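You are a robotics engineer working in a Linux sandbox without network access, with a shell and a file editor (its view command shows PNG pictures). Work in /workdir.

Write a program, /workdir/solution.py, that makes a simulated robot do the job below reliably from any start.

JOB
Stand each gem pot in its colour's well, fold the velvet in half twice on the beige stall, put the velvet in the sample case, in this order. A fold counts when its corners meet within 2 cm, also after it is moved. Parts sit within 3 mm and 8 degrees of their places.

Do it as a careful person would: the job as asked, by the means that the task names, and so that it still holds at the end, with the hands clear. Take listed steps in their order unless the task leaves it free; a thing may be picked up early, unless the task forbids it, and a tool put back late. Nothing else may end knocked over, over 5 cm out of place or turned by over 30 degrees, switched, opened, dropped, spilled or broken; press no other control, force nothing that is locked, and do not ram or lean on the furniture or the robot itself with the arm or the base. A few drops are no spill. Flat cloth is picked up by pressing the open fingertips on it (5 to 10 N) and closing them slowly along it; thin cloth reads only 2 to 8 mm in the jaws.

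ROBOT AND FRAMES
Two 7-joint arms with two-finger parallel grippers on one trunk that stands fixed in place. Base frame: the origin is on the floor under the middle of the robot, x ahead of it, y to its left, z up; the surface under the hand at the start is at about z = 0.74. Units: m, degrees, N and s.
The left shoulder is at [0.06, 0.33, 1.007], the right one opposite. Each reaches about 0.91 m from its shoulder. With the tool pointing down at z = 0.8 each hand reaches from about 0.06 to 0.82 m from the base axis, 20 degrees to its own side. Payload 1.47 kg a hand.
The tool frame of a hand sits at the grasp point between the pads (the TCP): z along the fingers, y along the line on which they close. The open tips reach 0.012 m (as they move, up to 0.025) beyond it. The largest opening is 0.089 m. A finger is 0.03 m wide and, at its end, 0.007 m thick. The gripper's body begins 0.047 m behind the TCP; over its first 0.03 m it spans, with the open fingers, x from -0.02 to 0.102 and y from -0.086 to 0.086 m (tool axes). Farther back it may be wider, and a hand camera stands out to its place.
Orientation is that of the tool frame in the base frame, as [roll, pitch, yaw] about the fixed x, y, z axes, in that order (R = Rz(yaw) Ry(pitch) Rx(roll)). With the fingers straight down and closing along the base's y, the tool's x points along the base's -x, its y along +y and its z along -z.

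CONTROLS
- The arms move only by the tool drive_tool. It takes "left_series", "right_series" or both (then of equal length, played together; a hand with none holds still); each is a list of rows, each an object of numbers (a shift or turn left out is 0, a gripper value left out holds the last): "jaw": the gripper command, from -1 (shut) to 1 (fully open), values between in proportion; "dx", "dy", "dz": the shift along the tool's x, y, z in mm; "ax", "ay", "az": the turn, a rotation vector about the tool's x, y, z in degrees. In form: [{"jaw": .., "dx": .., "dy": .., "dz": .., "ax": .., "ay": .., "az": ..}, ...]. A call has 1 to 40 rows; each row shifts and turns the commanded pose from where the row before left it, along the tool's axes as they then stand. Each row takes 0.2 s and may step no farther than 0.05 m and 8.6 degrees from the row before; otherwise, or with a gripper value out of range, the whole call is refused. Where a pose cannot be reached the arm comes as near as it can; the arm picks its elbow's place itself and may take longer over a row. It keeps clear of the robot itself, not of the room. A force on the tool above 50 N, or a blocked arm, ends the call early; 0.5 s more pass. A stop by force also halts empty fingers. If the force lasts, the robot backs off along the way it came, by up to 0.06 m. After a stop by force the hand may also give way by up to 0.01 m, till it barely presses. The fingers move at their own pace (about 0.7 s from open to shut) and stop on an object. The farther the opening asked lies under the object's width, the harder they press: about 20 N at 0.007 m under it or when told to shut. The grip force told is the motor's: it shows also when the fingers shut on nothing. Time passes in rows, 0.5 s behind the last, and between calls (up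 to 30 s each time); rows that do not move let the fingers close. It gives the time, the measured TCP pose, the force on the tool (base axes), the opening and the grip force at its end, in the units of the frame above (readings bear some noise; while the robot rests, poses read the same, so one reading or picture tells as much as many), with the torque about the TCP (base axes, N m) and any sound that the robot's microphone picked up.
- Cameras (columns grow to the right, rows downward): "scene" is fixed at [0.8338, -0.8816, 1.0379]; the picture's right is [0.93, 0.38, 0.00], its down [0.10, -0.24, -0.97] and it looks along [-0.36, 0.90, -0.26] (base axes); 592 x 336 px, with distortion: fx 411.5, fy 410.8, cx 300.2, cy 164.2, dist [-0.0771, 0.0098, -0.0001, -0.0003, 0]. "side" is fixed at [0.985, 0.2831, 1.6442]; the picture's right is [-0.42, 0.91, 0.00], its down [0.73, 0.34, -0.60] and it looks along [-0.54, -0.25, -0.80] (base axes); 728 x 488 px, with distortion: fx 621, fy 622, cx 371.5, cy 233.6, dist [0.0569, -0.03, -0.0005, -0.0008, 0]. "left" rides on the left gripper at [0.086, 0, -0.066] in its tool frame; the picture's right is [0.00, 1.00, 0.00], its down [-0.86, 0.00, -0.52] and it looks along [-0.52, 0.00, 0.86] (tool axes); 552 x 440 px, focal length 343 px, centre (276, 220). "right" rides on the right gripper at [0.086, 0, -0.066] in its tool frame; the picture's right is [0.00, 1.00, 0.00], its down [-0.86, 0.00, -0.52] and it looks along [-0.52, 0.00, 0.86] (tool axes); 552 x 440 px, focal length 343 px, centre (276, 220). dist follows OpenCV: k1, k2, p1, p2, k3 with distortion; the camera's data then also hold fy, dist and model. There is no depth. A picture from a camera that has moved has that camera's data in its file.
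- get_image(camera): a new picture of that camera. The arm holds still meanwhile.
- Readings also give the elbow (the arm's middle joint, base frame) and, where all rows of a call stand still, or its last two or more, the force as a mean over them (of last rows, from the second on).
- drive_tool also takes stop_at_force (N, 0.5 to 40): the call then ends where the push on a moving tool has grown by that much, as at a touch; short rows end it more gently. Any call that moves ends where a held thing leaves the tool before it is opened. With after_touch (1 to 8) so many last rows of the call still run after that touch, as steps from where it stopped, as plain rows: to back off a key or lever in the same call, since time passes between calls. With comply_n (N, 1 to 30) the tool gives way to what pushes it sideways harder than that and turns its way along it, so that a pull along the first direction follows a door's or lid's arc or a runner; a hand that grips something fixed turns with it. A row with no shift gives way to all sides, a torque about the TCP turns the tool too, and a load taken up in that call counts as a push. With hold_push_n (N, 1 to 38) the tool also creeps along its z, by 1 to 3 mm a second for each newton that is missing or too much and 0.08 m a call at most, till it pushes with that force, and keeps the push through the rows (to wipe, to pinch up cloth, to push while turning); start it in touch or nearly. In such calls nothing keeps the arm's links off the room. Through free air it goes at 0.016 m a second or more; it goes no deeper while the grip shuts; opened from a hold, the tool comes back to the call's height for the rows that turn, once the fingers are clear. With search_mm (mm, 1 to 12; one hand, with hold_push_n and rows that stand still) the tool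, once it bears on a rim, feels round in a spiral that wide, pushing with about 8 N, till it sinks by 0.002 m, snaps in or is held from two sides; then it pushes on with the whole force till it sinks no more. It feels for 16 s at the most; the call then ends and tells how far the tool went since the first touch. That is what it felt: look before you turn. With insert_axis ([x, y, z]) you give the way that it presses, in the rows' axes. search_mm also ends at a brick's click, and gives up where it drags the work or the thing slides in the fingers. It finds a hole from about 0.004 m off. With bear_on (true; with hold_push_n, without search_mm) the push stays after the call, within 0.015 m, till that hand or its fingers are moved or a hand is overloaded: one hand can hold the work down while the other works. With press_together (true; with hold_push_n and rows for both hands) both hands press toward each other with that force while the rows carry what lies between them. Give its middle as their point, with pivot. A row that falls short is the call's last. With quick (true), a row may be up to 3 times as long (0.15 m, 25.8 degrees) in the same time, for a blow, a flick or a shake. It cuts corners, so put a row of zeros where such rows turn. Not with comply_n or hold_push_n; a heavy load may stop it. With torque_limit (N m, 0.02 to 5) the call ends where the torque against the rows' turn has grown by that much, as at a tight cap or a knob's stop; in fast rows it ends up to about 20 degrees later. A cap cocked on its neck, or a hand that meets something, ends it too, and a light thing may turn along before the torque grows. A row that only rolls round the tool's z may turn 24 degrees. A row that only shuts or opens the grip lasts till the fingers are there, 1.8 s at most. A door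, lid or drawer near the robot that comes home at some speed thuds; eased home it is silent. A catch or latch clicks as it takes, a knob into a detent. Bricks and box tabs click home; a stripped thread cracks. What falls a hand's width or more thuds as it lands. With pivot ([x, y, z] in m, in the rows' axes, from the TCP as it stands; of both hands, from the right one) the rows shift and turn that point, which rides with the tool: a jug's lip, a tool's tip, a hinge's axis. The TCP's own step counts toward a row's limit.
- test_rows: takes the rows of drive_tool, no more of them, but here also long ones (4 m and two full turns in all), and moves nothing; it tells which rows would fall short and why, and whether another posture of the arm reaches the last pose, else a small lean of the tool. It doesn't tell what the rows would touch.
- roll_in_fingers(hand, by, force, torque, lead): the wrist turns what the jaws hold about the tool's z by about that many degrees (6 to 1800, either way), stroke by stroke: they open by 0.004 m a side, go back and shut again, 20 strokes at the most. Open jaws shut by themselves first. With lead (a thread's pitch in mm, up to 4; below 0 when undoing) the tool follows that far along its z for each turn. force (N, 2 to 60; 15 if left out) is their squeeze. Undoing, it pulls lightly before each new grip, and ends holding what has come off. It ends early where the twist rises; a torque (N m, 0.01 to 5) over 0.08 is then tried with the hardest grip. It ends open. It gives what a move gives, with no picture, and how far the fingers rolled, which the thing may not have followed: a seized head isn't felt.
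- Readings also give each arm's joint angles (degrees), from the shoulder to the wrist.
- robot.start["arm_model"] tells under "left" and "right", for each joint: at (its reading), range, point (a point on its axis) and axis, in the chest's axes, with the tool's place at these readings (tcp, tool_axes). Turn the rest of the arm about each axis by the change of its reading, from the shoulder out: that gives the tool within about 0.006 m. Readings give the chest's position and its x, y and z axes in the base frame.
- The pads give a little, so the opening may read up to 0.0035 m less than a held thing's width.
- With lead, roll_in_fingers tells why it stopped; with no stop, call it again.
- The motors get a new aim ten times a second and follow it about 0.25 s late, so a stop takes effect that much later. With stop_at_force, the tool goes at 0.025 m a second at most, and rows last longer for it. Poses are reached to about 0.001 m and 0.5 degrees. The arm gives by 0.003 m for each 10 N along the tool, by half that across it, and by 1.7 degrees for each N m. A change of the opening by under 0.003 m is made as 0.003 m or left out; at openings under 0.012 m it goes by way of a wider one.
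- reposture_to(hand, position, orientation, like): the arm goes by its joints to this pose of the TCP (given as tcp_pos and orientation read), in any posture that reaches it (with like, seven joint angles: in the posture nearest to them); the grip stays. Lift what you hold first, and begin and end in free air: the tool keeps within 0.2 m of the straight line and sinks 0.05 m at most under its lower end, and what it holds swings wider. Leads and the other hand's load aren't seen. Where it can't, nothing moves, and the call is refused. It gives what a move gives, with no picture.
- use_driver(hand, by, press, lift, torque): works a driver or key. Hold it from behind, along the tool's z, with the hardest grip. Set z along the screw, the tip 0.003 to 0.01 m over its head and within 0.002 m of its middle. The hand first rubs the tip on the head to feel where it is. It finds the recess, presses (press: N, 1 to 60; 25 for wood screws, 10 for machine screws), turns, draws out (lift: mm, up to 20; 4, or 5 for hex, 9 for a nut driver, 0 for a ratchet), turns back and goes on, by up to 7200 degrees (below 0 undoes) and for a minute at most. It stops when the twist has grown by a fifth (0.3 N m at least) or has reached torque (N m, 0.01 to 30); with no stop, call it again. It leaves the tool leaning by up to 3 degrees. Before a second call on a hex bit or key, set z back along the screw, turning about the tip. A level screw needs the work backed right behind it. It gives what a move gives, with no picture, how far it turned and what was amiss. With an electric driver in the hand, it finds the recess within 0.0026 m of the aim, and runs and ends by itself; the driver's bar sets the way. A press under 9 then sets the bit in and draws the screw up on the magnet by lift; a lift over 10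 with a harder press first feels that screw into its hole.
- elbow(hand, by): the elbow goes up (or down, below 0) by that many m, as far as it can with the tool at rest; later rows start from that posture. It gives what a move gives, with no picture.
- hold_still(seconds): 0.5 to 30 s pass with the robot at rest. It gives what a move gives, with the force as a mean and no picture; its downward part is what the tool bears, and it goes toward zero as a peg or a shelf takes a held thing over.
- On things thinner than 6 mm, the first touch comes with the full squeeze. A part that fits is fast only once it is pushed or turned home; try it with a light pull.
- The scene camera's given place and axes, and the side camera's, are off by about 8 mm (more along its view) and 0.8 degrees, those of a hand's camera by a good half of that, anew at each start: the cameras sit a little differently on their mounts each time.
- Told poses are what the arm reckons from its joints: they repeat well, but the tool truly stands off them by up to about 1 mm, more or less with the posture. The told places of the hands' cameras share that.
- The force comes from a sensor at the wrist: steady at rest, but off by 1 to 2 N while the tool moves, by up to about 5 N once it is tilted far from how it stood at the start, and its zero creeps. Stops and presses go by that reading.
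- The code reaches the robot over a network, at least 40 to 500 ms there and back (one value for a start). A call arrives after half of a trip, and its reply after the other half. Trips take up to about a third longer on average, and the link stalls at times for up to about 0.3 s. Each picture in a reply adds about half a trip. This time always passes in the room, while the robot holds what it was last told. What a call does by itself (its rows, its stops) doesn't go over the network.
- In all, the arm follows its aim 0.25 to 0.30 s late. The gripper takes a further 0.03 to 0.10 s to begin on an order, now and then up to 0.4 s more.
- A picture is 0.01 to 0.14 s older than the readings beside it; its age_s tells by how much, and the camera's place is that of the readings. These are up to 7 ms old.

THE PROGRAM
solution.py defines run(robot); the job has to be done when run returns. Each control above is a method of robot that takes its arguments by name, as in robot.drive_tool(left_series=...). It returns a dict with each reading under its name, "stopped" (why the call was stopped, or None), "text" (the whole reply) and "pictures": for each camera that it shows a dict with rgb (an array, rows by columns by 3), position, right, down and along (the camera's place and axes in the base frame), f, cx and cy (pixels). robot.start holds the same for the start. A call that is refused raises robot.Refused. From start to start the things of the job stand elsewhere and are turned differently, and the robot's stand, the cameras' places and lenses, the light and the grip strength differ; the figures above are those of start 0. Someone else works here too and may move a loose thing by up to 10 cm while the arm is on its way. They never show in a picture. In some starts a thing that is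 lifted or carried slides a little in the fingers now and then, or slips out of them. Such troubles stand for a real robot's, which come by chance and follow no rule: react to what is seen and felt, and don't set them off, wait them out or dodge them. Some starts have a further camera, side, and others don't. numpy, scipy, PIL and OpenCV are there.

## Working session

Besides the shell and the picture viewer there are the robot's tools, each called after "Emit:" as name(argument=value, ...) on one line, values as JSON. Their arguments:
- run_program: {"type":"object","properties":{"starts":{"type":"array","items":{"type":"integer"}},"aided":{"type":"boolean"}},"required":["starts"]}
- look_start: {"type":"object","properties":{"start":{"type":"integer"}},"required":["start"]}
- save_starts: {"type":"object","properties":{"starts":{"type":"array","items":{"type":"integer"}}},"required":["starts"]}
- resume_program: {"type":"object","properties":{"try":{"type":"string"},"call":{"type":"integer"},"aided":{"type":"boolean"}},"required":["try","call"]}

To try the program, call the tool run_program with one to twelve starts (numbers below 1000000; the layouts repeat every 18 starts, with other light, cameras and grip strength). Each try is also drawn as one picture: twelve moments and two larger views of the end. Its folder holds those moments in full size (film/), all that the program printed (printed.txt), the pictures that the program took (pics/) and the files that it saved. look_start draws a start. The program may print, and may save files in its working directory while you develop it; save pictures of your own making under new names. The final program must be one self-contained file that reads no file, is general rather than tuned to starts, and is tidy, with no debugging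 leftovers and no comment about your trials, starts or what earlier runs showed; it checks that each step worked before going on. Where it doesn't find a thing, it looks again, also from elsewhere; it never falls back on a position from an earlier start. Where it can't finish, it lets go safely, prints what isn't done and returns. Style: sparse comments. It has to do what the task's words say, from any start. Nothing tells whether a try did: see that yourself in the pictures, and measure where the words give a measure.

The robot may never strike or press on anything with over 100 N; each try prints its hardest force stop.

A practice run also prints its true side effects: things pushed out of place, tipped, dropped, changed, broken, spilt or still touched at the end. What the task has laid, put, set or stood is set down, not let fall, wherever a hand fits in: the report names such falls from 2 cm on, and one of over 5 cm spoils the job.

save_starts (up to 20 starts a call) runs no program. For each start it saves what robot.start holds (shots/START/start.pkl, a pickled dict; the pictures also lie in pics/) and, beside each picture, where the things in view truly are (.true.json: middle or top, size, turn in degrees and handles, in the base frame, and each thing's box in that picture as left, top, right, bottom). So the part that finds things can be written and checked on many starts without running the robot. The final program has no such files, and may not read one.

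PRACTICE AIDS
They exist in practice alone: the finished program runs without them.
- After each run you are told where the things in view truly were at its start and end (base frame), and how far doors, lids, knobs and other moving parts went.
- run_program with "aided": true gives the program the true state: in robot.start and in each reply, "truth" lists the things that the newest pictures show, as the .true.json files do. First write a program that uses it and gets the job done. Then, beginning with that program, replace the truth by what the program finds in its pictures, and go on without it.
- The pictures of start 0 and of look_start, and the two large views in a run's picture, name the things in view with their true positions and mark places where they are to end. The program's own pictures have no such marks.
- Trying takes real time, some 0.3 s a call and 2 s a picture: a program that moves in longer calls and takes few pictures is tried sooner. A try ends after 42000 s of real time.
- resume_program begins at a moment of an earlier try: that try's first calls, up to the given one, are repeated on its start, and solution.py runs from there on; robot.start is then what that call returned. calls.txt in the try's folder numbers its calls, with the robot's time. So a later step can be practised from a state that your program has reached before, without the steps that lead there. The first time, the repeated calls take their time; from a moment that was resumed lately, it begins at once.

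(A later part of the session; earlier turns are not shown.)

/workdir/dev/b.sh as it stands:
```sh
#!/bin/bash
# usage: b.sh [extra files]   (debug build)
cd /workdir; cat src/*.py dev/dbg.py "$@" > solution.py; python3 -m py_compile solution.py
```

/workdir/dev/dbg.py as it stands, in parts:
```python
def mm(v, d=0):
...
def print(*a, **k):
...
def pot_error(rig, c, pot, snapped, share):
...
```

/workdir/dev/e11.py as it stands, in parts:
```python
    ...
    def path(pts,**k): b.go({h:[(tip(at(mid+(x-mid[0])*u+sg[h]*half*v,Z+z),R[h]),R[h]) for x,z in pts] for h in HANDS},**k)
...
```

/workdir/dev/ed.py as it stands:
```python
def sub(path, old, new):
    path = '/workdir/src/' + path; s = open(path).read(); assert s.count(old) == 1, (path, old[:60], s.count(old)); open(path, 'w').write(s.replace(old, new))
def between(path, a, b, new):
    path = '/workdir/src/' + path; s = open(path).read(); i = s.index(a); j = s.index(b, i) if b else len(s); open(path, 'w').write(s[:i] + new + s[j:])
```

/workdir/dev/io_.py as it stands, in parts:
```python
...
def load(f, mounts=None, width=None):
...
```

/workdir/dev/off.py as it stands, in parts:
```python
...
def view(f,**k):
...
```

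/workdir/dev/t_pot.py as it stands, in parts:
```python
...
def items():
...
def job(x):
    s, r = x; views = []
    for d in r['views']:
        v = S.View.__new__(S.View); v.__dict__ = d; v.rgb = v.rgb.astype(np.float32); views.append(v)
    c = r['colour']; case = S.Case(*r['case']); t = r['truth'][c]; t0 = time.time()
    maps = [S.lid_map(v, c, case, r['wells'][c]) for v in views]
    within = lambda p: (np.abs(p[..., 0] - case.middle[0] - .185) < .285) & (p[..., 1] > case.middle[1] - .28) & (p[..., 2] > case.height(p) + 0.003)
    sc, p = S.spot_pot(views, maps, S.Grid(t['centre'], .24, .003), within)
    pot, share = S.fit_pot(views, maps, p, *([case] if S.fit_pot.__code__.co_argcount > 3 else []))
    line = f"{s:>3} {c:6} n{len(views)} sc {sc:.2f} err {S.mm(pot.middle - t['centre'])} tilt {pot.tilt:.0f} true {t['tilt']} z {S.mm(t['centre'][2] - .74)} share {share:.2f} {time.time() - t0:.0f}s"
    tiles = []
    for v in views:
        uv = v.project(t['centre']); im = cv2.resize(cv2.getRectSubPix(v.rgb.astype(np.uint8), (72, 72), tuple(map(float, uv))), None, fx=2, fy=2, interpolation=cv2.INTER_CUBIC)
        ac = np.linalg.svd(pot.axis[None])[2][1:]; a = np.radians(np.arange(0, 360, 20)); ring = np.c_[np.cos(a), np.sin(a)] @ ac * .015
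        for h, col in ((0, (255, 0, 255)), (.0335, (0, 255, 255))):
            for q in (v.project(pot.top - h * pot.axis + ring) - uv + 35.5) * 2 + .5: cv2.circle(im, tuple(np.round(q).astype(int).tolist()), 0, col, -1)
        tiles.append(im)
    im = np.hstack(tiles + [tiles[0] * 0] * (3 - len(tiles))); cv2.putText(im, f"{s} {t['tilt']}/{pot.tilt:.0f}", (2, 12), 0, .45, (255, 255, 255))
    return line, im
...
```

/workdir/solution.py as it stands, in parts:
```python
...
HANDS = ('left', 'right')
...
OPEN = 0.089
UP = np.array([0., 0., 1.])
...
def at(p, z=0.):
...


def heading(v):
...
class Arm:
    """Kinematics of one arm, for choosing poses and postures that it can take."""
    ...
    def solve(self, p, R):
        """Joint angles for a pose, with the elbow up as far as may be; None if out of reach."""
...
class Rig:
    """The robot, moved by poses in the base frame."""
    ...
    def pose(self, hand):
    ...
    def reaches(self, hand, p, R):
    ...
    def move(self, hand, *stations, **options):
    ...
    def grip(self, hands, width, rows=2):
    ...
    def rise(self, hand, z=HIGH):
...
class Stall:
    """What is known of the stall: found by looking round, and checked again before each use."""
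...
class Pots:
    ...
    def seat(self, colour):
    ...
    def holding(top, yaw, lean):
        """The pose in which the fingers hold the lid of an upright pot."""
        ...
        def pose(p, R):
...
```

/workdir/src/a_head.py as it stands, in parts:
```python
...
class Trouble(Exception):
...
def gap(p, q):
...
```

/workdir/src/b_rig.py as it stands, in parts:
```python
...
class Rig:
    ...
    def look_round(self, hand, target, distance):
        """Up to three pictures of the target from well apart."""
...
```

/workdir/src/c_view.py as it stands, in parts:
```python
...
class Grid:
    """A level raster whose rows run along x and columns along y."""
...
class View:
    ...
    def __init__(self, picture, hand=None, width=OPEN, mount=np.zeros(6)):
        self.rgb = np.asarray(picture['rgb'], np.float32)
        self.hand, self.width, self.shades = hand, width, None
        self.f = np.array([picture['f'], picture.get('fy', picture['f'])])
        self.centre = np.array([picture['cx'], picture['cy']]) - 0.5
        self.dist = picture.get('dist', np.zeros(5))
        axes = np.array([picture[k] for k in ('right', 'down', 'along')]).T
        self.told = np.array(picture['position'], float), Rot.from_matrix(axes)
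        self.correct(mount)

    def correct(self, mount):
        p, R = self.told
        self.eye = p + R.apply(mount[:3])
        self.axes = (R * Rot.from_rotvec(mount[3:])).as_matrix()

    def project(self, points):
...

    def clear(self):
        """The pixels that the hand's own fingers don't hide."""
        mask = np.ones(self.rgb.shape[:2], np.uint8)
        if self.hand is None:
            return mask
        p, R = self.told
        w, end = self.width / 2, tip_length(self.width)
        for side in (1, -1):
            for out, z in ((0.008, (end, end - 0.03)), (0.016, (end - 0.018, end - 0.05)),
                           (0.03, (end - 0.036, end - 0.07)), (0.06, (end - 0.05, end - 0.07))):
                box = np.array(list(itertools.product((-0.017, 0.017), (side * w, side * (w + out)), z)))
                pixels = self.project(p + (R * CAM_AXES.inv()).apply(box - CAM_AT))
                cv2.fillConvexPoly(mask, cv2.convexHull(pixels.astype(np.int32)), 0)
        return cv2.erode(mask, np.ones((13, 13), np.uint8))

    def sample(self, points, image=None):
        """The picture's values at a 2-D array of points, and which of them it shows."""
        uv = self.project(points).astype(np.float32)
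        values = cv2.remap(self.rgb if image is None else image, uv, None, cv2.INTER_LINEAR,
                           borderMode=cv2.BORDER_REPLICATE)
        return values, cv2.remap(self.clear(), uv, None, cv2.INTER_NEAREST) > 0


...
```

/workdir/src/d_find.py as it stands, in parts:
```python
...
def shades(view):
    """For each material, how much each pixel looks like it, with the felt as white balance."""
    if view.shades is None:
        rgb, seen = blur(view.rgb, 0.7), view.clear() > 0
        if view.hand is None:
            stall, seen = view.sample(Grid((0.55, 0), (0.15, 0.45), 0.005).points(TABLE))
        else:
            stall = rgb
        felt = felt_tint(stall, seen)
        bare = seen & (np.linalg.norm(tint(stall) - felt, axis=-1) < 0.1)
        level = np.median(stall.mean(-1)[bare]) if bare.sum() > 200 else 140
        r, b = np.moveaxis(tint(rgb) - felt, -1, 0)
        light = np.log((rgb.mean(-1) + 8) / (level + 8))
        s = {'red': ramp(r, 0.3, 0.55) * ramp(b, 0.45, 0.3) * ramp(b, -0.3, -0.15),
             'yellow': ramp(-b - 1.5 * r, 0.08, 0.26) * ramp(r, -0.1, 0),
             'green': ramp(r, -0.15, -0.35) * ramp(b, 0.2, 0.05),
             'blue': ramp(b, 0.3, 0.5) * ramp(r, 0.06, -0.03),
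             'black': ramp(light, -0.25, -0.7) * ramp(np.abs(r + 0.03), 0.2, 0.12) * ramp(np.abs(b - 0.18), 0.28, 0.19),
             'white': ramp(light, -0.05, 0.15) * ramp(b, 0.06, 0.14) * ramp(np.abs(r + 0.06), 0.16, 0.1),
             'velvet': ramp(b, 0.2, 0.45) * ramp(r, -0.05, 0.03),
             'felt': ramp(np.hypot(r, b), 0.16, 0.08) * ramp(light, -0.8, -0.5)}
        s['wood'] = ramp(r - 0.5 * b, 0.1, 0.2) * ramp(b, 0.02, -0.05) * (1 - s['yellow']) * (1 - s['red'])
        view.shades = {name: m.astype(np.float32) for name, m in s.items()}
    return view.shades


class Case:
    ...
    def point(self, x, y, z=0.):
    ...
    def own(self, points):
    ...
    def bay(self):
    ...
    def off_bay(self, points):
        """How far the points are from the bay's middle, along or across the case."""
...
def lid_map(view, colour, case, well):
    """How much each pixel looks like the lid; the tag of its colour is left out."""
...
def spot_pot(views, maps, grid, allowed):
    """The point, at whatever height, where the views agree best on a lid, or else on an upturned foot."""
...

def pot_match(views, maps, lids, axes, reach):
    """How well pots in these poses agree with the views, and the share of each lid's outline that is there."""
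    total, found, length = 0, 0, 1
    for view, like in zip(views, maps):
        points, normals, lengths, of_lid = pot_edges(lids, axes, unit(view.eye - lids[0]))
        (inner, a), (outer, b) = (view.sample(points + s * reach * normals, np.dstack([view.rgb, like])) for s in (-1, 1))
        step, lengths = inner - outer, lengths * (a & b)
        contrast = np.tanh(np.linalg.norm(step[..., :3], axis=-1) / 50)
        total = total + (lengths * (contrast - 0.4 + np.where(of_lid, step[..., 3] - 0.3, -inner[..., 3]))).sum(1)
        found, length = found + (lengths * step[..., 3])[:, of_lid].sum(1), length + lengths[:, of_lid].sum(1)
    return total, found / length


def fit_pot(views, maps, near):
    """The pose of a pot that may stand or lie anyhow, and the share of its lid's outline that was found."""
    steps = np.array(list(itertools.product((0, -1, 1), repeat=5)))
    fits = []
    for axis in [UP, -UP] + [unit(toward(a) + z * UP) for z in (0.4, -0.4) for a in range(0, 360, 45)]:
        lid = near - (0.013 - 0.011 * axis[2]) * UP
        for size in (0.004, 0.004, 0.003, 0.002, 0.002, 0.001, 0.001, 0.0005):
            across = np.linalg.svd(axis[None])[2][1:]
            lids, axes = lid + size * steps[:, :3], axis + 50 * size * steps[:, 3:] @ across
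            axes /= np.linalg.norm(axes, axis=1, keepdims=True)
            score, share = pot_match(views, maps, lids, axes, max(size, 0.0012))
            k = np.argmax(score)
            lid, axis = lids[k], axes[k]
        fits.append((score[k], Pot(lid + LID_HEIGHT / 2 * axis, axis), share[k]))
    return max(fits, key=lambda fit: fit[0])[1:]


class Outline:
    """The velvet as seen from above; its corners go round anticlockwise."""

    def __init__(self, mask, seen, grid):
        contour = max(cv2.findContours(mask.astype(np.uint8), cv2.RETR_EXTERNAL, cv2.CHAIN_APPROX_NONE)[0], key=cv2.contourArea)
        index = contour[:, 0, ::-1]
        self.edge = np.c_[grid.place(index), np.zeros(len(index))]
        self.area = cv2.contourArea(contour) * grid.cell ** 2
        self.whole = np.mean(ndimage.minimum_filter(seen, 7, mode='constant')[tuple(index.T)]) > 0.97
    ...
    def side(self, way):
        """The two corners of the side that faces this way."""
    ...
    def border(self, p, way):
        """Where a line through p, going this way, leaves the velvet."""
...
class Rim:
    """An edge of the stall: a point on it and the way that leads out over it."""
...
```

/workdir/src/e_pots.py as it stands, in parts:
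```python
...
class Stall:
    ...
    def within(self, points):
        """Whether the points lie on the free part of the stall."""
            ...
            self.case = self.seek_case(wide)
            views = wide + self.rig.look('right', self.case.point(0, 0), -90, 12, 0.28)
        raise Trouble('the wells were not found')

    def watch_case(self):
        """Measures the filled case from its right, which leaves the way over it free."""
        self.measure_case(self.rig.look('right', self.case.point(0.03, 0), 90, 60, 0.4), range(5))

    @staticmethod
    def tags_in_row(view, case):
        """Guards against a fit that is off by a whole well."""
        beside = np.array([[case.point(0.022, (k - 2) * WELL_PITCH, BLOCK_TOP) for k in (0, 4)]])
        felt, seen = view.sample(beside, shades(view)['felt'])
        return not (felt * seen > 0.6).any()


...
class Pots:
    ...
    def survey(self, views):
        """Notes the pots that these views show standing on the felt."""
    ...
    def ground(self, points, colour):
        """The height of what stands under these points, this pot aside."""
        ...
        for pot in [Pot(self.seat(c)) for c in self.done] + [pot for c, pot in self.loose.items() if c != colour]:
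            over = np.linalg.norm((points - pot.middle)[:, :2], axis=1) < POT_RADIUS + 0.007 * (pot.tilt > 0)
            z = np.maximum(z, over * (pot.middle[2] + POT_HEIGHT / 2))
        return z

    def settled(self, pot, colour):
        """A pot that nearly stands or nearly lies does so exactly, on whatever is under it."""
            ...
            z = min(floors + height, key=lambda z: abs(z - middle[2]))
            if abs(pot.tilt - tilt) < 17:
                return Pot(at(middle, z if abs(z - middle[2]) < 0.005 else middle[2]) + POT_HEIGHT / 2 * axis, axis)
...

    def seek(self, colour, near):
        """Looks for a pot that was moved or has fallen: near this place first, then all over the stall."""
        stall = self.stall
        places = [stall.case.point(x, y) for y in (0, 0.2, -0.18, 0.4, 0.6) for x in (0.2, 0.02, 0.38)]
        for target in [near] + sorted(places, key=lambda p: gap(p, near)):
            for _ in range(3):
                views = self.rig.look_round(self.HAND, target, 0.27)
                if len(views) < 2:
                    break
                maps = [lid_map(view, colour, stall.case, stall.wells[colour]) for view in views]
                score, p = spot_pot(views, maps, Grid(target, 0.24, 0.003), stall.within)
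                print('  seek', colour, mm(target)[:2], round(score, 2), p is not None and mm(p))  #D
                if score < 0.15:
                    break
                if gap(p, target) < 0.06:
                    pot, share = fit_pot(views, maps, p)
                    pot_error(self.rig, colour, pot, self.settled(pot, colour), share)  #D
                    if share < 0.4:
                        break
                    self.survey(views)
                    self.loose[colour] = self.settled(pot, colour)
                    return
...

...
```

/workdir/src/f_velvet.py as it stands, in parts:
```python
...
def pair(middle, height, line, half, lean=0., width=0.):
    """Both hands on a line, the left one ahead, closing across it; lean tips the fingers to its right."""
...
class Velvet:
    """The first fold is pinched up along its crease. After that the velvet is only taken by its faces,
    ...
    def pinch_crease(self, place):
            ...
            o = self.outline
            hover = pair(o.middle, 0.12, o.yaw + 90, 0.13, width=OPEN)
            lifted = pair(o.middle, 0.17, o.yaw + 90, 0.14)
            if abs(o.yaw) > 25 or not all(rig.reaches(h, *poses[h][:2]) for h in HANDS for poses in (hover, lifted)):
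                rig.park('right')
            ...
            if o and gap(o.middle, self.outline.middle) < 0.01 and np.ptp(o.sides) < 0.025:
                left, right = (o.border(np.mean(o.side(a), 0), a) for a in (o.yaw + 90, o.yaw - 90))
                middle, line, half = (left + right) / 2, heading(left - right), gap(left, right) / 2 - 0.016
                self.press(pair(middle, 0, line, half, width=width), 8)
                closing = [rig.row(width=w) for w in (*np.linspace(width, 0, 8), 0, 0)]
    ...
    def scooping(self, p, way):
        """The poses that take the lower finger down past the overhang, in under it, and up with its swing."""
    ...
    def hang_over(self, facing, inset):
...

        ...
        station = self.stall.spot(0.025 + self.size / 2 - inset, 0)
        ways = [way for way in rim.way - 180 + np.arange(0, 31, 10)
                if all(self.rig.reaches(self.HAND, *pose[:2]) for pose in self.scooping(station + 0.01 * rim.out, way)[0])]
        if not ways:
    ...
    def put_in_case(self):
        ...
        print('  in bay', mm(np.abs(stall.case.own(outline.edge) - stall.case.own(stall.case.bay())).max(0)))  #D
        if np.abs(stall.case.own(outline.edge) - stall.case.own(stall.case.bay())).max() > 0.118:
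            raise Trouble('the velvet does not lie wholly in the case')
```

```bash
cd /workdir/dev && python3 - <<'E'
from ed import *
F='d_find.py'
sub(F, '''        (inner, a), (outer, b) = (view.sample(points + s * reach * normals, np.dstack([view.rgb, like])) for s in (-1, 1))''',
 '''        (inner, a), (outer, b) = (view.sample(points + s * reach * normals, image) for s in (-1, 1))''')
sub(F, "def pot_match(views, maps, lids", "def pot_match(views, images, lids")
sub(F, "    for view, like in zip(views, maps):\n        points, normals", "    for view, image in zip(views, images):\n        points, normals")
sub(F, "    fits = []\n", "    fits, images = [], [np.dstack([view.rgb, like]) for view, like in zip(views, maps)]\n")
sub(F, "pot_match(views, maps, lids, axes, max", "pot_match(views, images, lids, axes, max")
sub(F, '''class Outline:''', '''def find_pot(views, maps, grid, allowed):
    tried = []
    for _ in range(4):
        score, p = spot_pot(views, maps, grid, lambda q: allowed(q) & np.all([np.linalg.norm(q - t, axis=-1) > 0.03 for t in tried], 0))
        if score < 0.12:
            break
        pot, share = fit_pot(views, maps, p)
        print('   cand', mm(p), round(score, 2), 'tilt', round(pot.tilt), 'share', round(share, 2))  #D
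        if share > (0.12 if pot.tilt > 165 else 0.3):
            return pot
        tried.append(p)
    return None


class Outline:''')
V='c_view.py'
sub(V, "        self.axes = (R * Rot.from_rotvec(mount[3:])).as_matrix()\n", "        self.axes = (R * Rot.from_rotvec(mount[3:])).as_matrix()\n")
sub(V, "        self.correct(mount)\n", "        self.correct(mount)\n        self.clear = self.past_fingers()\n")
sub(V, "    def clear(self):", "    def past_fingers(self):")
sub(V, "cv2.remap(self.clear(),", "cv2.remap(self.clear,")
sub(F, "view.clear() > 0", "view.clear > 0")
P='e_pots.py'
between(P, "        stall = self.stall\n        places = [", "    @staticmethod\n    def holding", '''        stall = self.stall
        places = [stall.case.point(x, y) for y in (0, 0.2, -0.18, 0.4, 0.6) for x in (0.2, 0.02, 0.38)]
        for target in [near] + sorted(places, key=lambda p: gap(p, near)):
            for _ in range(3):
                views = self.rig.look_round(self.HAND, target, 0.27)
                maps = [lid_map(view, colour, stall.case, stall.wells[colour]) for view in views]
                pot = len(views) > 1 and find_pot(views, maps, Grid(target, 0.24, 0.003),
                                                  lambda p: stall.within(p) & (p[..., 2] > self.ground(p, colour) + 0.003))
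                if not pot:
                    break
                pot_error(self.rig, colour, pot, self.settled(pot, colour), 0)  #D
                if gap(pot.middle, target) < 0.06:
                    self.survey(views)
                    self.loose[colour] = self.settled(pot, colour)
                    return
                target = pot.middle
        raise Trouble(f'the {colour} pot was not found')

''')
sub(P, "(points - pot.middle)[:, :2], axis=1)", "(points - pot.middle)[..., :2], axis=-1)")
sub(P, "if abs(pot.tilt - tilt) < 17:", "if abs(pot.tilt - tilt) < 18:")
s=open('t_pot.py').read()
s=s.replace("views.append(v)", "v.clear = v.past_fingers(); views.append(v)").replace("    sc, p = S.spot_pot(views, maps, S.Grid(t['centre'], .24, .003), within)\n","    sc = share = 0; pot = S.find_pot(views, maps, S.Grid(t['centre'], .24, .003), within)\n    far = S.find_pot(views, maps, S.Grid(t['centre'], .24, .003), lambda p: within(p) & (np.linalg.norm(p - t['centre'], axis=-1) > .07))\n    if far and S.gap(far.middle, t['centre']) > .01: print('FALSE', s, c, S.mm(far.middle), far.tilt)\n").replace("    pot, share = S.fit_pot(views, maps, p, *([case] if S.fit_pot.__code__.co_argcount > 3 else []))\n","")
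open('t_pot.py','w').write(s)
E
./b.sh; rm -f notes.txt; OMP_NUM_THREADS=1 python3 t_pot.py | cut -c1-70 | sed 's/ sc 0.00//; s/share 0.00//' | paste - - ; awk '{print $NF}' notes.txt | sort -n | tr '\n' ' '
```

```text
FALSE 0 black [576, -292, 761] 166.13247198790756	FALSE 30 black [200, -298, 793] 117.65718295850307
FALSE 34 black [509, -291, 764] 165.29457437810706	  0 red    n3 err [2, 0, 0] tilt 97 true 90 z 21  3s
  0 yellow n3 err [1, 0, -1] tilt 88 true 90 z 21  3	  0 black  n3 err [3, 0, -3] tilt 7 true 0 z 23  10s
  0 green  n3 err [2, 0, 0] tilt 90 true 90 z 21  3s	  0 blue   n3 err [1, 1, -1] tilt 179 true 180 z 17 
 11 blue   n3 err [0, 2, -1] tilt 11 true 0 z 17  3s	 11 black  n3 err [0, -1, -1] tilt 5 true 0 z 23  3s
 11 red    n3 err [0, 0, 0] tilt 88 true 90 z 15  3s	 11 green  n3 err [0, 0, 0] tilt 88 true 90 z 33  3s
 11 yellow n3 err [0, 0, 1] tilt 92 true 90 z 15  6s	 19 red    n3 err [0, 0, 0] tilt 90 true 90 z 15  3s
 19 green  n3 err [-1, 0, -1] tilt 4 true 0 z 17  6s	 19 blue   n3 err [0, 0, 0] tilt 88 true 90 z 15  5s
 19 black  n3 err [2, 1, 0] tilt 13 true 0 z 17  5s	 19 yellow n3 err [1, 1, 0] tilt 6 true 0 z 17  6s
 30 black  n3 err [2, 0, 0] tilt 96 true 90 z 15  10	 30 red    n3 err [0, 0, -1] tilt 89 true 90 z 33  3
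 30 blue   n3 err [0, -1, -1] tilt 2 true 0 z 17  6s	 30 green  n3 err [0, 0, -1] tilt 88 true 90 z 15  3
 30 yellow n3 err [0, 0, 0] tilt 89 true 90 z 33  9s	 34 blue   n3 err [-1, -1, -1] tilt 5 true 0 z 17  3
 34 yellow n3 err [0, 0, -1] tilt 176 true 180 z 17 	 34 green  n3 err [-1, 1, 0] tilt 119 true 118 z 27 
 34 red    n3 err [-1, 0, -1] tilt 3 true 0 z 35  3s	 34 black  n3 err [0, -1, -2] tilt 9 true 0 z 23  5s
  7 yellow n3 err [-1, 0, -1] tilt 178 true 180 z 17 share 0.0	  7 green  n3 err [0, 0, -1] tilt 177 true 180 z 23 
  7 red    n3 err [0, -1, -1] tilt 5 true 0 z 23  6s	  7 blue   n3 err [0, -1, -1] tilt 1 true 0 z 17  4s
  7 black  n3 err [-3, 0, -2] tilt 14 true 0 z 17  1	  8 black  n3 err [0, 0, -1] tilt 93 true 91 z 33  3
  8 red    n3 err [0, 0, 0] tilt 2 true 0 z 50  3s	  8 blue   n3 err [0, 0, -1] tilt 1 true 0 z 17  3s
  8 green  n3 err [1, -1, 1] tilt 96 true 90 z 33  4	  8 yellow n3 err [0, -1, -1] tilt 2 true 0 z 17  3s
  9 blue   n3 err [0, 0, -1] tilt 1 true 0 z 17  3s	  9 black  n3 err [-1, 0, 0] tilt 91 true 90 z 15  3
  9 red    n3 err [0, 0, 0] tilt 90 true 90 z 21  3s	  9 green  n3 err [0, 0, -1] tilt 90 true 90 z 21  6
  9 yellow n3 err [-1, 0, 0] tilt 133 true 132 z 28 	
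-0.03 -0.0 -0.0 0.0 0.0 0.0 0.0 0.0 0.0 0.0 0.0 0.0 0.0 0.08 0.12 0.14 0.16 0.16 0.16 0.18 0.19 0.22 0.32 0.35 0.37 0.41 0.42 0.5 0.51 0.62 0.63 0.63 0.65 0.65 0.66 0.68 0.69 0.69 0.7 0.71 0.71 0.72 0.72 0.72 0.73 0.73 0.75 0.75 0.76 0.76 0.79 0.79 0.79 0.8 0.8 0.81 0.81 0.85 0.86 0.88 0.88 0.89 
```

```bash
cd /workdir/dev && python3 - <<'E'
from ed import *
sub('d_find.py', "(0.12 if pot.tilt > 165 else 0.3)", "(0.15 if pot.tilt > 170 else 0.38)")
V='f_velvet.py'
sub(V, "hover = pair(o.middle, 0.12, o.yaw + 90, 0.13, width=OPEN)\n            lifted = pair(o.middle, 0.17, o.yaw + 90, 0.14)", "hover = pair(o.middle, 0.17, o.yaw + 90, 0.145, width=OPEN)")
sub(V, "rig.reaches(h, *poses[h][:2]) for h in HANDS for poses in (hover, lifted)):", "rig.reaches(h, p + 0.01 * UP, R) for h, (p, R, _) in hover.items()):")
sub(V, '''                left, right = (o.border(np.mean(o.side(a), 0), a) for a in (o.yaw + 90, o.yaw - 90))
                middle, line, half = (left + right) / 2, heading(left - right), gap(left, right) / 2 - 0.016
''', '''                line = heading(sum(o.side(0)) - sum(o.side(180))) + 90
                left, right = o.border(o.middle, line), o.border(o.middle, line + 180)
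                middle, half = (left + right) / 2, gap(left, right) / 2 - 0.016
''')
sub(V, '''np.arange(0, 31, 10)
                if all(self.rig.reaches(self.HAND, *pose[:2]) for pose in self.scooping(station + 0.01 * rim.out, way)[0])]''',
'''np.arange(0, 41, 5)
                if all(self.rig.reaches(self.HAND, q + 0.02 * rim.out, R) for q, R, _ in self.scooping(station, way)[0])]''')
sub(V, "np.abs(stall.case.own(outline.edge) - stall.case.own(stall.case.bay())).max() > 0.118", "stall.case.off_bay(outline.edge).max() > 0.118")
E
cat > p2.py <<'E'
def run(robot):
    rig = Rig(robot); stall = Stall(rig); P = Pots(stall); hand = 'right'
    rng = np.random.default_rng(int(robot.start['pictures']['scene']['rgb'].sum()) + 1); dropped = set(); real = P.insert
    def insert(c, yaw, lean, off):
        if c in dropped: return real(c, yaw, lean, off)
        dropped.add(c); top = P.loose.pop(c).top; t = rng.uniform(0.2, 0.95)
        top = at(top + t * (P.seat(c) - top), P.CARRIED)
        rig.rise(hand); rig.move(hand, P.holding(top, rng.uniform(-90, 90), lean + rng.choice([0, 40, 50])), step=0.025); rig.grip([hand], 0.05); print('DROP', c)
        return False
    P.insert = insert
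    try: P.run()
    except (Trouble, robot.Refused) as why: print(f'Not done: {why}')
E
./b.sh dev/p2.py; awk '$1>280 && $1<310' ../runs/040_start10/log.txt | cut -c1-100; python3 - <<'E'
import sys,pickle,numpy as np
sys.path.insert(0,'/workdir')
import solution as S
d=pickle.load(open('/workdir/shots/10/start.pkl','rb'))
A=S.Arm(d['arm_model']['left'],np.array(d['chest position']))
print(np.degrees(A.limits).round())
class X: pass
V=S.Velvet.__new__(S.Velvet); V.stall=X(); V.stall.end=S.Rim((0.4,0.718),90)
for way in (-90,-80,-70):
  for p,R,_ in V.scooping(np.array([0.4,0.718,0]),way)[0][:4]:
    q=A.solve(p,R); print(way,S.mm(p), q if q is None else q.round(), round(np.linalg.norm(p-0.25*R.as_matrix()[:,2]-A.shoulder),3))
E
```

```text
282.6 left 29 [398, 729, 781] [-0.7, -0.1, -0.2] 60 {'stop_at_force': 10}
285.0 left 16 [398, 738, 772] [-1.2, -11.2, 13.7] 28 {}
286.9 left 2 [398, 738, 772] [-0.1, -0.3, -0.2] 20 {}
287.9 left 18 [398, 739, 772] [-1.1, 14.6, -131.7] 20 {}
289.5 left 3 [398, 739, 870] [-0.2, -0.3, 0.5] 20 {}
294.8 left 2 [334, 584, 972] [-0.1, -0.3, -0.3] 89 {}
299.7 left 6 [391, 582, 772] [-0.0, 0.1, 0.2] 80 {}
301.1 left 3 [391, 582, 759] [-0.0, 0.1, 0.1] 80 {}
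303.2 left 6 [392, 583, 757] [0.7, 0.7, -1.8] 81 {'hold_push_n': 6}
305.4 left 7 [392, 524, 757] [1.1, 1.7, -0.4] 81 {'hold_push_n': 6}
306.9 left 4 [390, 522, 762] [-1.9, -2.1, -2.8] 80 {}
308.3 left 3 [389, 522, 870] [-0.3, 0.3, 0.1] 80 {}
[[-175.  175.]
 [-116.  118.]
 [-175.  175.]
 [  -3.  181.]
 [-175.  175.]
 [ -95.  178.]
 [-175.  175.]]
-90 [400, 723, 904] [-57.  34.  -0.  81.  16.  91. -60.] 0.63
-90 [400, 749, 797] [-61.  65.   0.  49.  22. 108. -62.] 0.693
-90 [400, 751, 744] [-62.  79.   0.  34.  23. 112. -62.] 0.708
-90 [400, 722, 742] [-61.  74.   0.  44.  25. 111. -63.] 0.698
-80 [399, 723, 904] [-58.  31.  -0.  86.  20.  87. -53.] 0.616
-80 [394, 751, 797] [-64.  58.   0.  62.  26. 100. -59.] 0.674
-80 [394, 753, 744] [-64.  68.   0.  54.  27. 101. -60.] 0.689
-80 [399, 725, 742] [-64.  67.   0.  58.  30. 102. -60.] 0.68
-70 [398, 722, 904] [-59.  27.   0.  92.  23.  82. -47.] 0.6
-70 [387, 752, 797] [-66.  52.   0.  73.  31.  92. -55.] 0.652
-70 [387, 754, 744] [-67.  61.   0.  67.  32.  92. -57.] 0.666
-70 [397, 727, 742] [-66.  61.   0.  70.  35.  94. -58.] 0.659
```

Emit:
run_program(starts=[0,7,9,11,12,16], aided=true)

```text
start 0: the program ran to its end; ended at 390 s after 188 calls; force stops 0; side effects: none; picture: runs/042_start0/film.png
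truly, at the start (base frame, m): red gem pot middle [0.438, -0.116, 0.757], turned 13.0 degrees; yellow gem pot middle [0.518, -0.004, 0.757], turned 174.0 degrees; green gem pot middle [0.558, -0.113, 0.757], turned 95.0 degrees; blue gem pot middle [0.67, -0.032, 0.757], turned -133.0 degrees; black gem pot middle [0.489, -0.057, 0.757], turned 158.0 degrees; velvet middle [0.636, 0.237, 0.74], its own corners [[0.438, 0.367, 0.741], [0.506, 0.05, 0.741], [0.823, 0.112, 0.742], [0.755, 0.428, 0.741]], 100% lying open; beige stall top [0.735, 0.01, 0.74], turned -90.0 degrees; sample case top [0.63, -0.305, 0.746], turned -90.0 degrees; sample case middle [0.598, -0.305, 0.755], turned -90.0 degrees
truly, at the end (base frame, m): red gem pot middle [0.487, -0.209, 0.763], turned 151.0 degrees; yellow gem pot middle [0.488, -0.257, 0.763], turned -29.0 degrees; green gem pot middle [0.536, -0.239, 0.763], turned 79.0 degrees; blue gem pot middle [0.67, -0.032, 0.757], turned -133.0 degrees; black gem pot middle [0.489, -0.055, 0.757], turned 158.0 degrees; velvet middle [0.636, 0.237, 0.74], its own corners [[0.438, 0.367, 0.741], [0.506, 0.05, 0.741], [0.823, 0.112, 0.742], [0.755, 0.428, 0.741]], 100% lying open; beige stall top [0.735, 0.01, 0.74], turned -90.0 degrees; sample case top [0.631, -0.304, 0.746], turned -90.0 degrees; sample case middle [0.599, -0.304, 0.755], turned -90.0 degrees
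Not done: the green pot lies out of reach

start 7: the program ran to its end; ended at 249 s after 139 calls; force stops 0; side effects: none; picture: runs/042_start7/film.png
truly, at the start (base frame, m): red gem pot middle [0.553, -0.074, 0.757], turned -138.0 degrees; yellow gem pot middle [0.466, -0.109, 0.757], turned 13.0 degrees; green gem pot middle [0.491, -0.2, 0.757], turned -8.0 degrees; blue gem pot middle [0.371, -0.101, 0.757], turned 75.0 degrees; black gem pot middle [0.612, -0.198, 0.757], turned -77.0 degrees; velvet middle [0.481, 0.211, 0.74], its own corners [[0.383, 0.426, 0.741], [0.272, 0.122, 0.741], [0.573, 0.006, 0.741], [0.684, 0.309, 0.741]], 100% lying open; beige stall top [0.585, -0.04, 0.74], turned -90.0 degrees; sample case top [0.48, -0.355, 0.746], turned -90.0 degrees; sample case middle [0.448, -0.355, 0.755], turned -90.0 degrees
truly, at the end (base frame, m): red gem pot middle [0.337, -0.261, 0.763], turned 74.0 degrees; yellow gem pot middle [0.337, -0.308, 0.763], turned 150.0 degrees; green gem pot middle [0.381, -0.361, 0.763], turned -172.0 degrees; blue gem pot middle [0.371, -0.101, 0.757], turned 75.0 degrees; black gem pot middle [0.612, -0.198, 0.757], turned -77.0 degrees; velvet middle [0.481, 0.211, 0.74], its own corners [[0.383, 0.426, 0.741], [0.272, 0.122, 0.741], [0.573, 0.006, 0.741], [0.684, 0.309, 0.741]], 100% lying open; beige stall top [0.585, -0.04, 0.74], turned -90.0 degrees; sample case top [0.48, -0.355, 0.746], turned -90.0 degrees; sample case middle [0.448, -0.355, 0.755], turned -90.0 degrees
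Not done: the green pot lies out of reach

start 9: the program ran to its end; ended at 158 s after 94 calls; force stops 0; side effects: none; picture: runs/042_start9/film.png
truly, at the start (base frame, m): red gem pot middle [0.432, -0.128, 0.757], turned -156.0 degrees; yellow gem pot middle [0.352, -0.126, 0.757], turned -168.0 degrees; green gem pot middle [0.574, -0.14, 0.757], turned 99.0 degrees; blue gem pot middle [0.51, -0.064, 0.757], turned 76.0 degrees; black gem pot middle [0.608, -0.013, 0.757], turned 110.0 degrees; velvet middle [0.461, 0.228, 0.74], its own corners [[0.289, 0.391, 0.741], [0.3, 0.067, 0.741], [0.623, 0.072, 0.742], [0.612, 0.395, 0.741]], 100% lying open; beige stall top [0.635, 0.01, 0.74], turned -90.0 degrees; sample case top [0.53, -0.305, 0.746], turned -90.0 degrees; sample case middle [0.498, -0.305, 0.755], turned -90.0 degrees
truly, at the end (base frame, m): red gem pot middle [0.387, -0.21, 0.763], turned -123.0 degrees; yellow gem pot middle [0.316, -0.241, 0.757], turned -63.0 degrees; green gem pot middle [0.574, -0.14, 0.757], turned 99.0 degrees; blue gem pot middle [0.51, -0.064, 0.757], turned 76.0 degrees; black gem pot middle [0.608, -0.013, 0.757], turned 110.0 degrees; velvet middle [0.461, 0.228, 0.74], its own corners [[0.289, 0.391, 0.741], [0.3, 0.067, 0.741], [0.623, 0.072, 0.742], [0.612, 0.395, 0.741]], 100% lying open; beige stall top [0.635, 0.01, 0.74], turned -90.0 degrees; sample case top [0.53, -0.305, 0.746], turned -90.0 degrees; sample case middle [0.498, -0.305, 0.755], turned -90.0 degrees
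Not done: the yellow pot lies out of reach

start 11: the program ran to its end; ended at 413 s after 206 calls; force stops 0; side effects: none; picture: runs/042_start11/film.png
truly, at the start (base frame, m): red gem pot middle [0.476, -0.143, 0.757], turned 96.0 degrees; yellow gem pot middle [0.624, -0.115, 0.757], turned 88.0 degrees; green gem pot middle [0.696, -0.133, 0.757], turned -112.0 degrees; blue gem pot middle [0.484, -0.073, 0.757], turned 152.0 degrees; black gem pot middle [0.414, -0.119, 0.757], turned -70.0 degrees; velvet middle [0.598, 0.193, 0.74], its own corners [[0.482, 0.399, 0.741], [0.397, 0.087, 0.741], [0.707, -0.004, 0.742], [0.792, 0.308, 0.741]], 100% lying open; beige stall top [0.685, -0.04, 0.74], turned -90.0 degrees; sample case top [0.58, -0.355, 0.746], turned -90.0 degrees; sample case middle [0.548, -0.355, 0.755], turned -90.0 degrees
truly, at the end (base frame, m): red gem pot middle [0.437, -0.261, 0.763], turned 167.0 degrees; yellow gem pot middle [0.437, -0.307, 0.763], turned -38.0 degrees; green gem pot middle [0.586, -0.348, 0.763], turned 76.0 degrees; blue gem pot middle [0.484, -0.073, 0.757], turned 152.0 degrees; black gem pot middle [0.413, -0.118, 0.757], turned -71.0 degrees; velvet middle [0.598, 0.193, 0.74], its own corners [[0.482, 0.399, 0.741], [0.397, 0.087, 0.741], [0.707, -0.004, 0.742], [0.792, 0.308, 0.741]], 100% lying open; beige stall top [0.685, -0.04, 0.74], turned -90.0 degrees; sample case top [0.58, -0.355, 0.746], turned -90.0 degrees; sample case middle [0.548, -0.355, 0.755], turned -90.0 degrees; bracelet roll middle [0.97, -0.43, 0.776], turned -89.0 degrees
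Not done: the green pot lies out of reach

start 12: the program ran to its end; ended at 217 s after 124 calls; force stops 0; side effects: none; picture: runs/042_start12/film.png
truly, at the start (base frame, m): red gem pot middle [0.531, -0.157, 0.757], turned -53.0 degrees; yellow gem pot middle [0.364, -0.097, 0.757], turned -3.0 degrees; green gem pot middle [0.422, -0.102, 0.757], turned 77.0 degrees; blue gem pot middle [0.418, -0.191, 0.757], turned 154.0 degrees; black gem pot middle [0.568, -0.096, 0.757], turned -64.0 degrees; velvet middle [0.459, 0.165, 0.74], its own corners [[0.295, 0.335, 0.741], [0.292, 0.011, 0.741], [0.615, 0.002, 0.742], [0.618, 0.325, 0.741]], 100% lying open; beige stall top [0.535, -0.04, 0.74], turned -90.0 degrees; sample case top [0.43, -0.355, 0.746], turned -90.0 degrees; sample case middle [0.398, -0.355, 0.755], turned -90.0 degrees; bracelet roll middle [0.82, -0.04, 0.776], turned -91.0 degrees
truly, at the end (base frame, m): red gem pot middle [0.288, -0.261, 0.763], turned -63.0 degrees; yellow gem pot middle [0.241, -0.165, 0.757], turned 130.0 degrees; green gem pot middle [0.422, -0.102, 0.757], turned 77.0 degrees; blue gem pot middle [0.418, -0.19, 0.757], turned 154.0 degrees; black gem pot middle [0.568, -0.096, 0.757], turned -64.0 degrees; velvet middle [0.459, 0.165, 0.74], its own corners [[0.295, 0.335, 0.741], [0.292, 0.011, 0.741], [0.615, 0.002, 0.742], [0.618, 0.325, 0.741]], 100% lying open; beige stall top [0.535, -0.04, 0.74], turned -90.0 degrees; sample case top [0.43, -0.355, 0.746], turned -90.0 degrees; sample case middle [0.398, -0.355, 0.755], turned -90.0 degrees
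Not done: the yellow pot lies out of reach

start 16: the program ran to its end; ended at 228 s after 117 calls; force stops 0; side effects: none; picture: runs/042_start16/film.png
truly, at the start (base frame, m): red gem pot middle [0.765, -0.116, 0.757], turned 177.0 degrees; yellow gem pot middle [0.702, -0.055, 0.757], turned -60.0 degrees; green gem pot middle [0.598, -0.038, 0.757], turned -23.0 degrees; blue gem pot middle [0.571, -0.097, 0.757], turned -174.0 degrees; black gem pot middle [0.5, -0.081, 0.757], turned 59.0 degrees; velvet middle [0.617, 0.24, 0.74], its own corners [[0.425, 0.378, 0.741], [0.479, 0.059, 0.741], [0.799, 0.108, 0.742], [0.744, 0.426, 0.741]], 100% lying open; beige stall top [0.735, 0.01, 0.74], turned -90.0 degrees; sample case top [0.63, -0.305, 0.746], turned -90.0 degrees; sample case middle [0.598, -0.305, 0.755], turned -90.0 degrees
truly, at the end (base frame, m): red gem pot middle [0.487, -0.211, 0.763], turned -64.0 degrees; yellow gem pot middle [0.632, -0.059, 0.757], turned -115.0 degrees; green gem pot middle [0.598, -0.038, 0.757], turned -23.0 degrees; blue gem pot middle [0.571, -0.097, 0.757], turned -174.0 degrees; black gem pot middle [0.5, -0.081, 0.757], turned 59.0 degrees; velvet middle [0.617, 0.24, 0.74], its own corners [[0.425, 0.378, 0.741], [0.479, 0.059, 0.741], [0.799, 0.108, 0.742], [0.744, 0.426, 0.741]], 100% lying open; beige stall top [0.735, 0.01, 0.74], turned -90.0 degrees; sample case top [0.63, -0.305, 0.746], turned -90.0 degrees; sample case middle [0.598, -0.305, 0.755], turned -90.0 degrees; bracelet roll middle [1.02, 0.01, 0.776], turned -91.0 degrees
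Not done: the yellow pot lies out of reach
```

```bash
cd /workdir && for s in 0 11; do echo == $s; cut -c1-170 runs/042_start$s/notes.txt | grep -v "^   cand"; done; grep -h "fit\|righting\|turned" runs/042_start{7,9,12,16}/notes.txt | cut -c1-150
```

```text
== 0
rims [-102, 920, 0] 180.5 90.8
red -90 0 lid [1.5, -2.2] 1.0 moved 4
DROP red
  fit red [487, -214, 767] tilt 52 to -93 share 0 | err [1, 0, 0] [1, 0, 0] true tilt 51 yaw 157.0
  righting 52 -> 0 -90 12 [ 0.  0. -1.]
   turned ([-5, 1, 21], 1) 0.0296 set [1, 0, 1]
  fit red [631, -318, 761] tilt 10 to -106 share 0 | err [1, 1, -2] [1, -1, 0] true tilt 0 yaw 150.0
red -90 0 lid [0.8, -1.8] 0.96 moved 1
   gripped ([-1, 1, 24], 0) 0.0296   carried ([-1, 1, 24], 0) 0.0296   case ([1.3, -1.7], np.float64(-1.4)) was [1.3, 0.9]
   pot-well [0.3, 1.0] depth 9.5 [-0.3, 0.0, -0.3]
   searched [-0.1, 1.5, -2.5]
yellow -90 0 lid [0.8, -1.4] 1.0 moved 3
DROP yellow
  fit yellow [515, -113, 754] tilt 90 to 111 share 0 | err [1, -1, -1] [1, -1, 0] true tilt 90 yaw -156.0
  righting 90 -> 90 -90 8 [-0.  0. -1.]
   turned ([-2, -1, 19], 90) 0.0337 set [0, 0, 0]
  fit yellow [630, -325, 760] tilt 91 to -92 share 0 | err [1, -1, -1] [1, -1, 0] true tilt 90 yaw 0.0
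  righting 90 -> 10 -90 12 [-0.34  0.   -0.94]
   turned ([-5, 1, 20], 10) 0.0296 set [0, 0, 1]
  fit yellow [628, -322, 762] tilt 4 to 64 share 0 | err [0, -1, -1] [0, 0, 0] true tilt 0 yaw -27.0
yellow -90 0 lid [0.6, -1.5] 0.96 moved 1
   gripped ([-1, 1, 24], 0) 0.0296   carried ([-2, 1, 24], 0) 0.0296   case ([1.4, -1.3], np.float64(-1.2)) was [-0.9, -2.7]
   pot-well [0.3, 0.0] depth -0.6 [-0.3, -0.3, 0.1]
green -90 0 lid [0.8, -1.5] 1.0 moved 3
DROP green
  fit green [607, -220, 762] tilt 88 to -162 share 0 | err [2, -1, 1] [2, -1, 0] true tilt 90 yaw 110.0
  fit green [607, -219, 761] tilt 95 to -163 share 0 | err [2, 0, 0] [2, 0, 0] true tilt 90 yaw 110.0
  righting 90 -> 90 90 8 [ 0.71  0.   -0.71]
   refused right [617, -293, 870] it found no way there; nothing moved
  fit green [536, -239, 762] tilt 178 to -139 share 0 | err [0, 0, -1] [0, 0, 0] true tilt 180 yaw 79.0
  fit green [537, -240, 762] tilt 178 to 180 share 0 | err [1, -1, -1] [0, -1, 0] true tilt 180 yaw 79.0
Not done: the green pot lies out of reach
== 11
rims [-98, 923, 0] 179.7 90.0
red -90 0 lid [0.0, -1.2] 0.93 moved 1
DROP red
  fit red [470, -173, 756] tilt 4 to 167 share 0 | err [1, -1, -1] [0, -1, 0] true tilt 0 yaw 167.0
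red -90 0 lid [-0.5, -1.4] 0.98 moved 1
   gripped ([-1, 0, 23], 0) 0.03   carried ([0, 0, 24], 0) 0.03   case ([-0.3, -0.4], np.float64(-0.4)) was [-0.2, 0.0]
   pot-well [-1.7, 1.0] depth -0.1 [-0.3, -0.1, 0.3]
yellow -90 0 lid [-0.1, -1.5] 0.93 moved 1
DROP yellow
  fit yellow [432, -142, 755] tilt 90 to -154 share 0 | err [0, 0, 0] [0, 0, 0] true tilt 90 yaw -61.0
  fit yellow [432, -143, 755] tilt 92 to -153 share 0 | err [0, -1, 0] [0, -1, 0] true tilt 90 yaw -61.0
  righting 90 -> 90 -90 12 [ 0.  0. -1.]
   turned ([0, 0, 19], 90) 0.0334 set [0, 0, 0]
  fit yellow [575, -371, 761] tilt 92 to -91 share 0 | err [-1, 0, 0] [-1, 0, 0] true tilt 90 yaw 0.0
  righting 90 -> 10 -90 12 [-0.34  0.   -0.94]
   turned ([-4, -1, 21], 10) 0.03 set [0, 0, -1]
  fit yellow [579, -367, 762] tilt 8 to 115 share 0 | err [0, -2, -1] [0, -1, 0] true tilt 0 yaw -37.0
yellow -90 0 lid [-1.0, -1.4] 0.91 moved 1
   gripped ([-1, 0, 24], 0) 0.03   carried ([-1, -1, 24], 0) 0.03   case ([-0.4, -0.9], np.float64(-0.6)) was [-0.7, -0.4]
   pot-well [-0.7, 1.0] depth -0.3 [-0.7, -0.6, 1.6]
green -90 0 lid [-0.7, -0.9] 1.0 moved 1
   astray right [593, -200, 831] [60, 38, 23] 47.9
   STOP 275.6 stopped in row 5 (right hand): the held thing left the tool; the commanded pose is now the measured one
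DROP green
  fit green [794, -498, 754] tilt 89 to 15 share 0 | err [0, -1, -1] [0, -1, 0] true tilt 90 yaw 104.0
  fit green [795, -497, 755] tilt 86 to 13 share 0 | err [1, 0, 0] [1, 0, 0] true tilt 90 yaw 104.0
  righting 90 -> 90 -90 12 [ 0.26  0.   -0.97]
  fit green [585, -348, 762] tilt 179 to -96 share 0 | err [-1, 0, -1] [-1, 0, 0] true tilt 180 yaw 76.0
Not done: the green pot lies out of reach
  fit red [358, -193, 754] tilt 88 to 97 share 0 | err [0, 0, -1] [0, 0, 0] true tilt 90 yaw -173.0
  righting 90 -> 10 -90 12 [-0.34  0.   -0.94]
   turned ([-3, 0, 20], 10) 0.03 set [0, 0, -1]
  fit red [480, -369, 762] tilt 5 to 115 share 0 | err [0, -1, -1] [0, 0, 0] true tilt 0 yaw 73.0
  fit yellow [541, -95, 756] tilt 5 to 155 share 0 | err [1, -1, -1] [0, 0, 0] true tilt 0 yaw 11.0
  fit yellow [541, -94, 756] tilt 9 to 174 share 0 | err [1, 0, -1] [0, 0, 0] true tilt 0 yaw 11.0
  fit yellow [400, -259, 763] tilt 11 to 97 share 0 | err [0, -2, 0] [0, 0, 0] true tilt 0 yaw 136.0
  fit green [380, -362, 762] tilt 175 to 174 share 0 | err [-1, -1, -1] [-2, -1, 0] true tilt 180 yaw -172.0
  fit red [391, -45, 756] tilt 2 to 141 share 0 | err [0, 0, -1] [0, 0, 0] true tilt 0 yaw -155.0
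  fit red [391, -44, 756] tilt 6 to -108 share 0 | err [0, 1, -1] [0, 0, 0] true tilt 0 yaw -155.0
  fit red [411, -148, 757] tilt 9 to 121 share 0 | err [0, -1, 0] [-1, 0, 0] true tilt 0 yaw -123.0
  fit yellow [316, -241, 757] tilt 176 to -175 share 0 | err [0, 0, 0] [-1, 0, 0] true tilt 180 yaw -63.0
  fit red [446, -205, 755] tilt 91 to 44 share 0 | err [0, -1, 0] [0, -1, 0] true tilt 90 yaw 134.0
  righting 90 -> 90 -90 -3 [ 0.  0. -1.]
   turned ([-1, 0, 19], 90) 0.0336 set [0, 0, 0]
  fit red [429, -370, 760] tilt 92 to -90 share 0 | err [0, 0, -1] [0, 1, 0] true tilt 90 yaw 1.0
  righting 90 -> 10 -90 12 [-0.34  0.   -0.94]
   turned ([-3, 0, 21], 10) 0.0296 set [0, 0, -1]
  fit red [432, -365, 762] tilt 6 to -169 share 0 | err [2, 0, -1] [1, 0, 0] true tilt 0 yaw -63.0
  fit yellow [317, -72, 756] tilt 3 to 63 share 0 | err [0, -1, -1] [0, 0, 0] true tilt 0 yaw -3.0
  fit yellow [241, -165, 756] tilt 176 to -160 share 0 | err [0, 0, -1] [-1, 0, 0] true tilt 180 yaw 130.0
  fit yellow [241, -165, 757] tilt 178 to 171 share 0 | err [0, 0, 0] [0, 0, 0] true tilt 180 yaw 130.0
  fit red [742, -106, 755] tilt 91 to 141 share 0 | err [1, -1, 0] [1, -1, 0] true tilt 90 yaw -128.0
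  fit red [742, -106, 755] tilt 91 to 141 share 0 | err [1, -1, 0] [1, -1, 0] true tilt 90 yaw -128.0
  righting 90 -> 10 -90 1 [-0.34  0.   -0.94]
   turned ([-3, 0, 20], 10) 0.0299 set [0, 0, -1]
  fit red [631, -318, 762] tilt 4 to 121 share 0 | err [0, -1, -1] [0, 0, 0] true tilt 0 yaw -65.0
  fit red [563, -260, 762] tilt 14 to -108 share 0 | err [2, 2, -1] [1, 0, 0] true tilt 0 yaw -65.0
  fit yellow [633, -59, 757] tilt 177 to 49 share 0 | err [1, 0, 0] [1, 1, 0] true tilt 180 yaw -115.0
  fit yellow [633, -59, 756] tilt 178 to -132 share 0 | err [1, 0, -1] [0, 0, 0] true tilt 180 yaw -115.0
```

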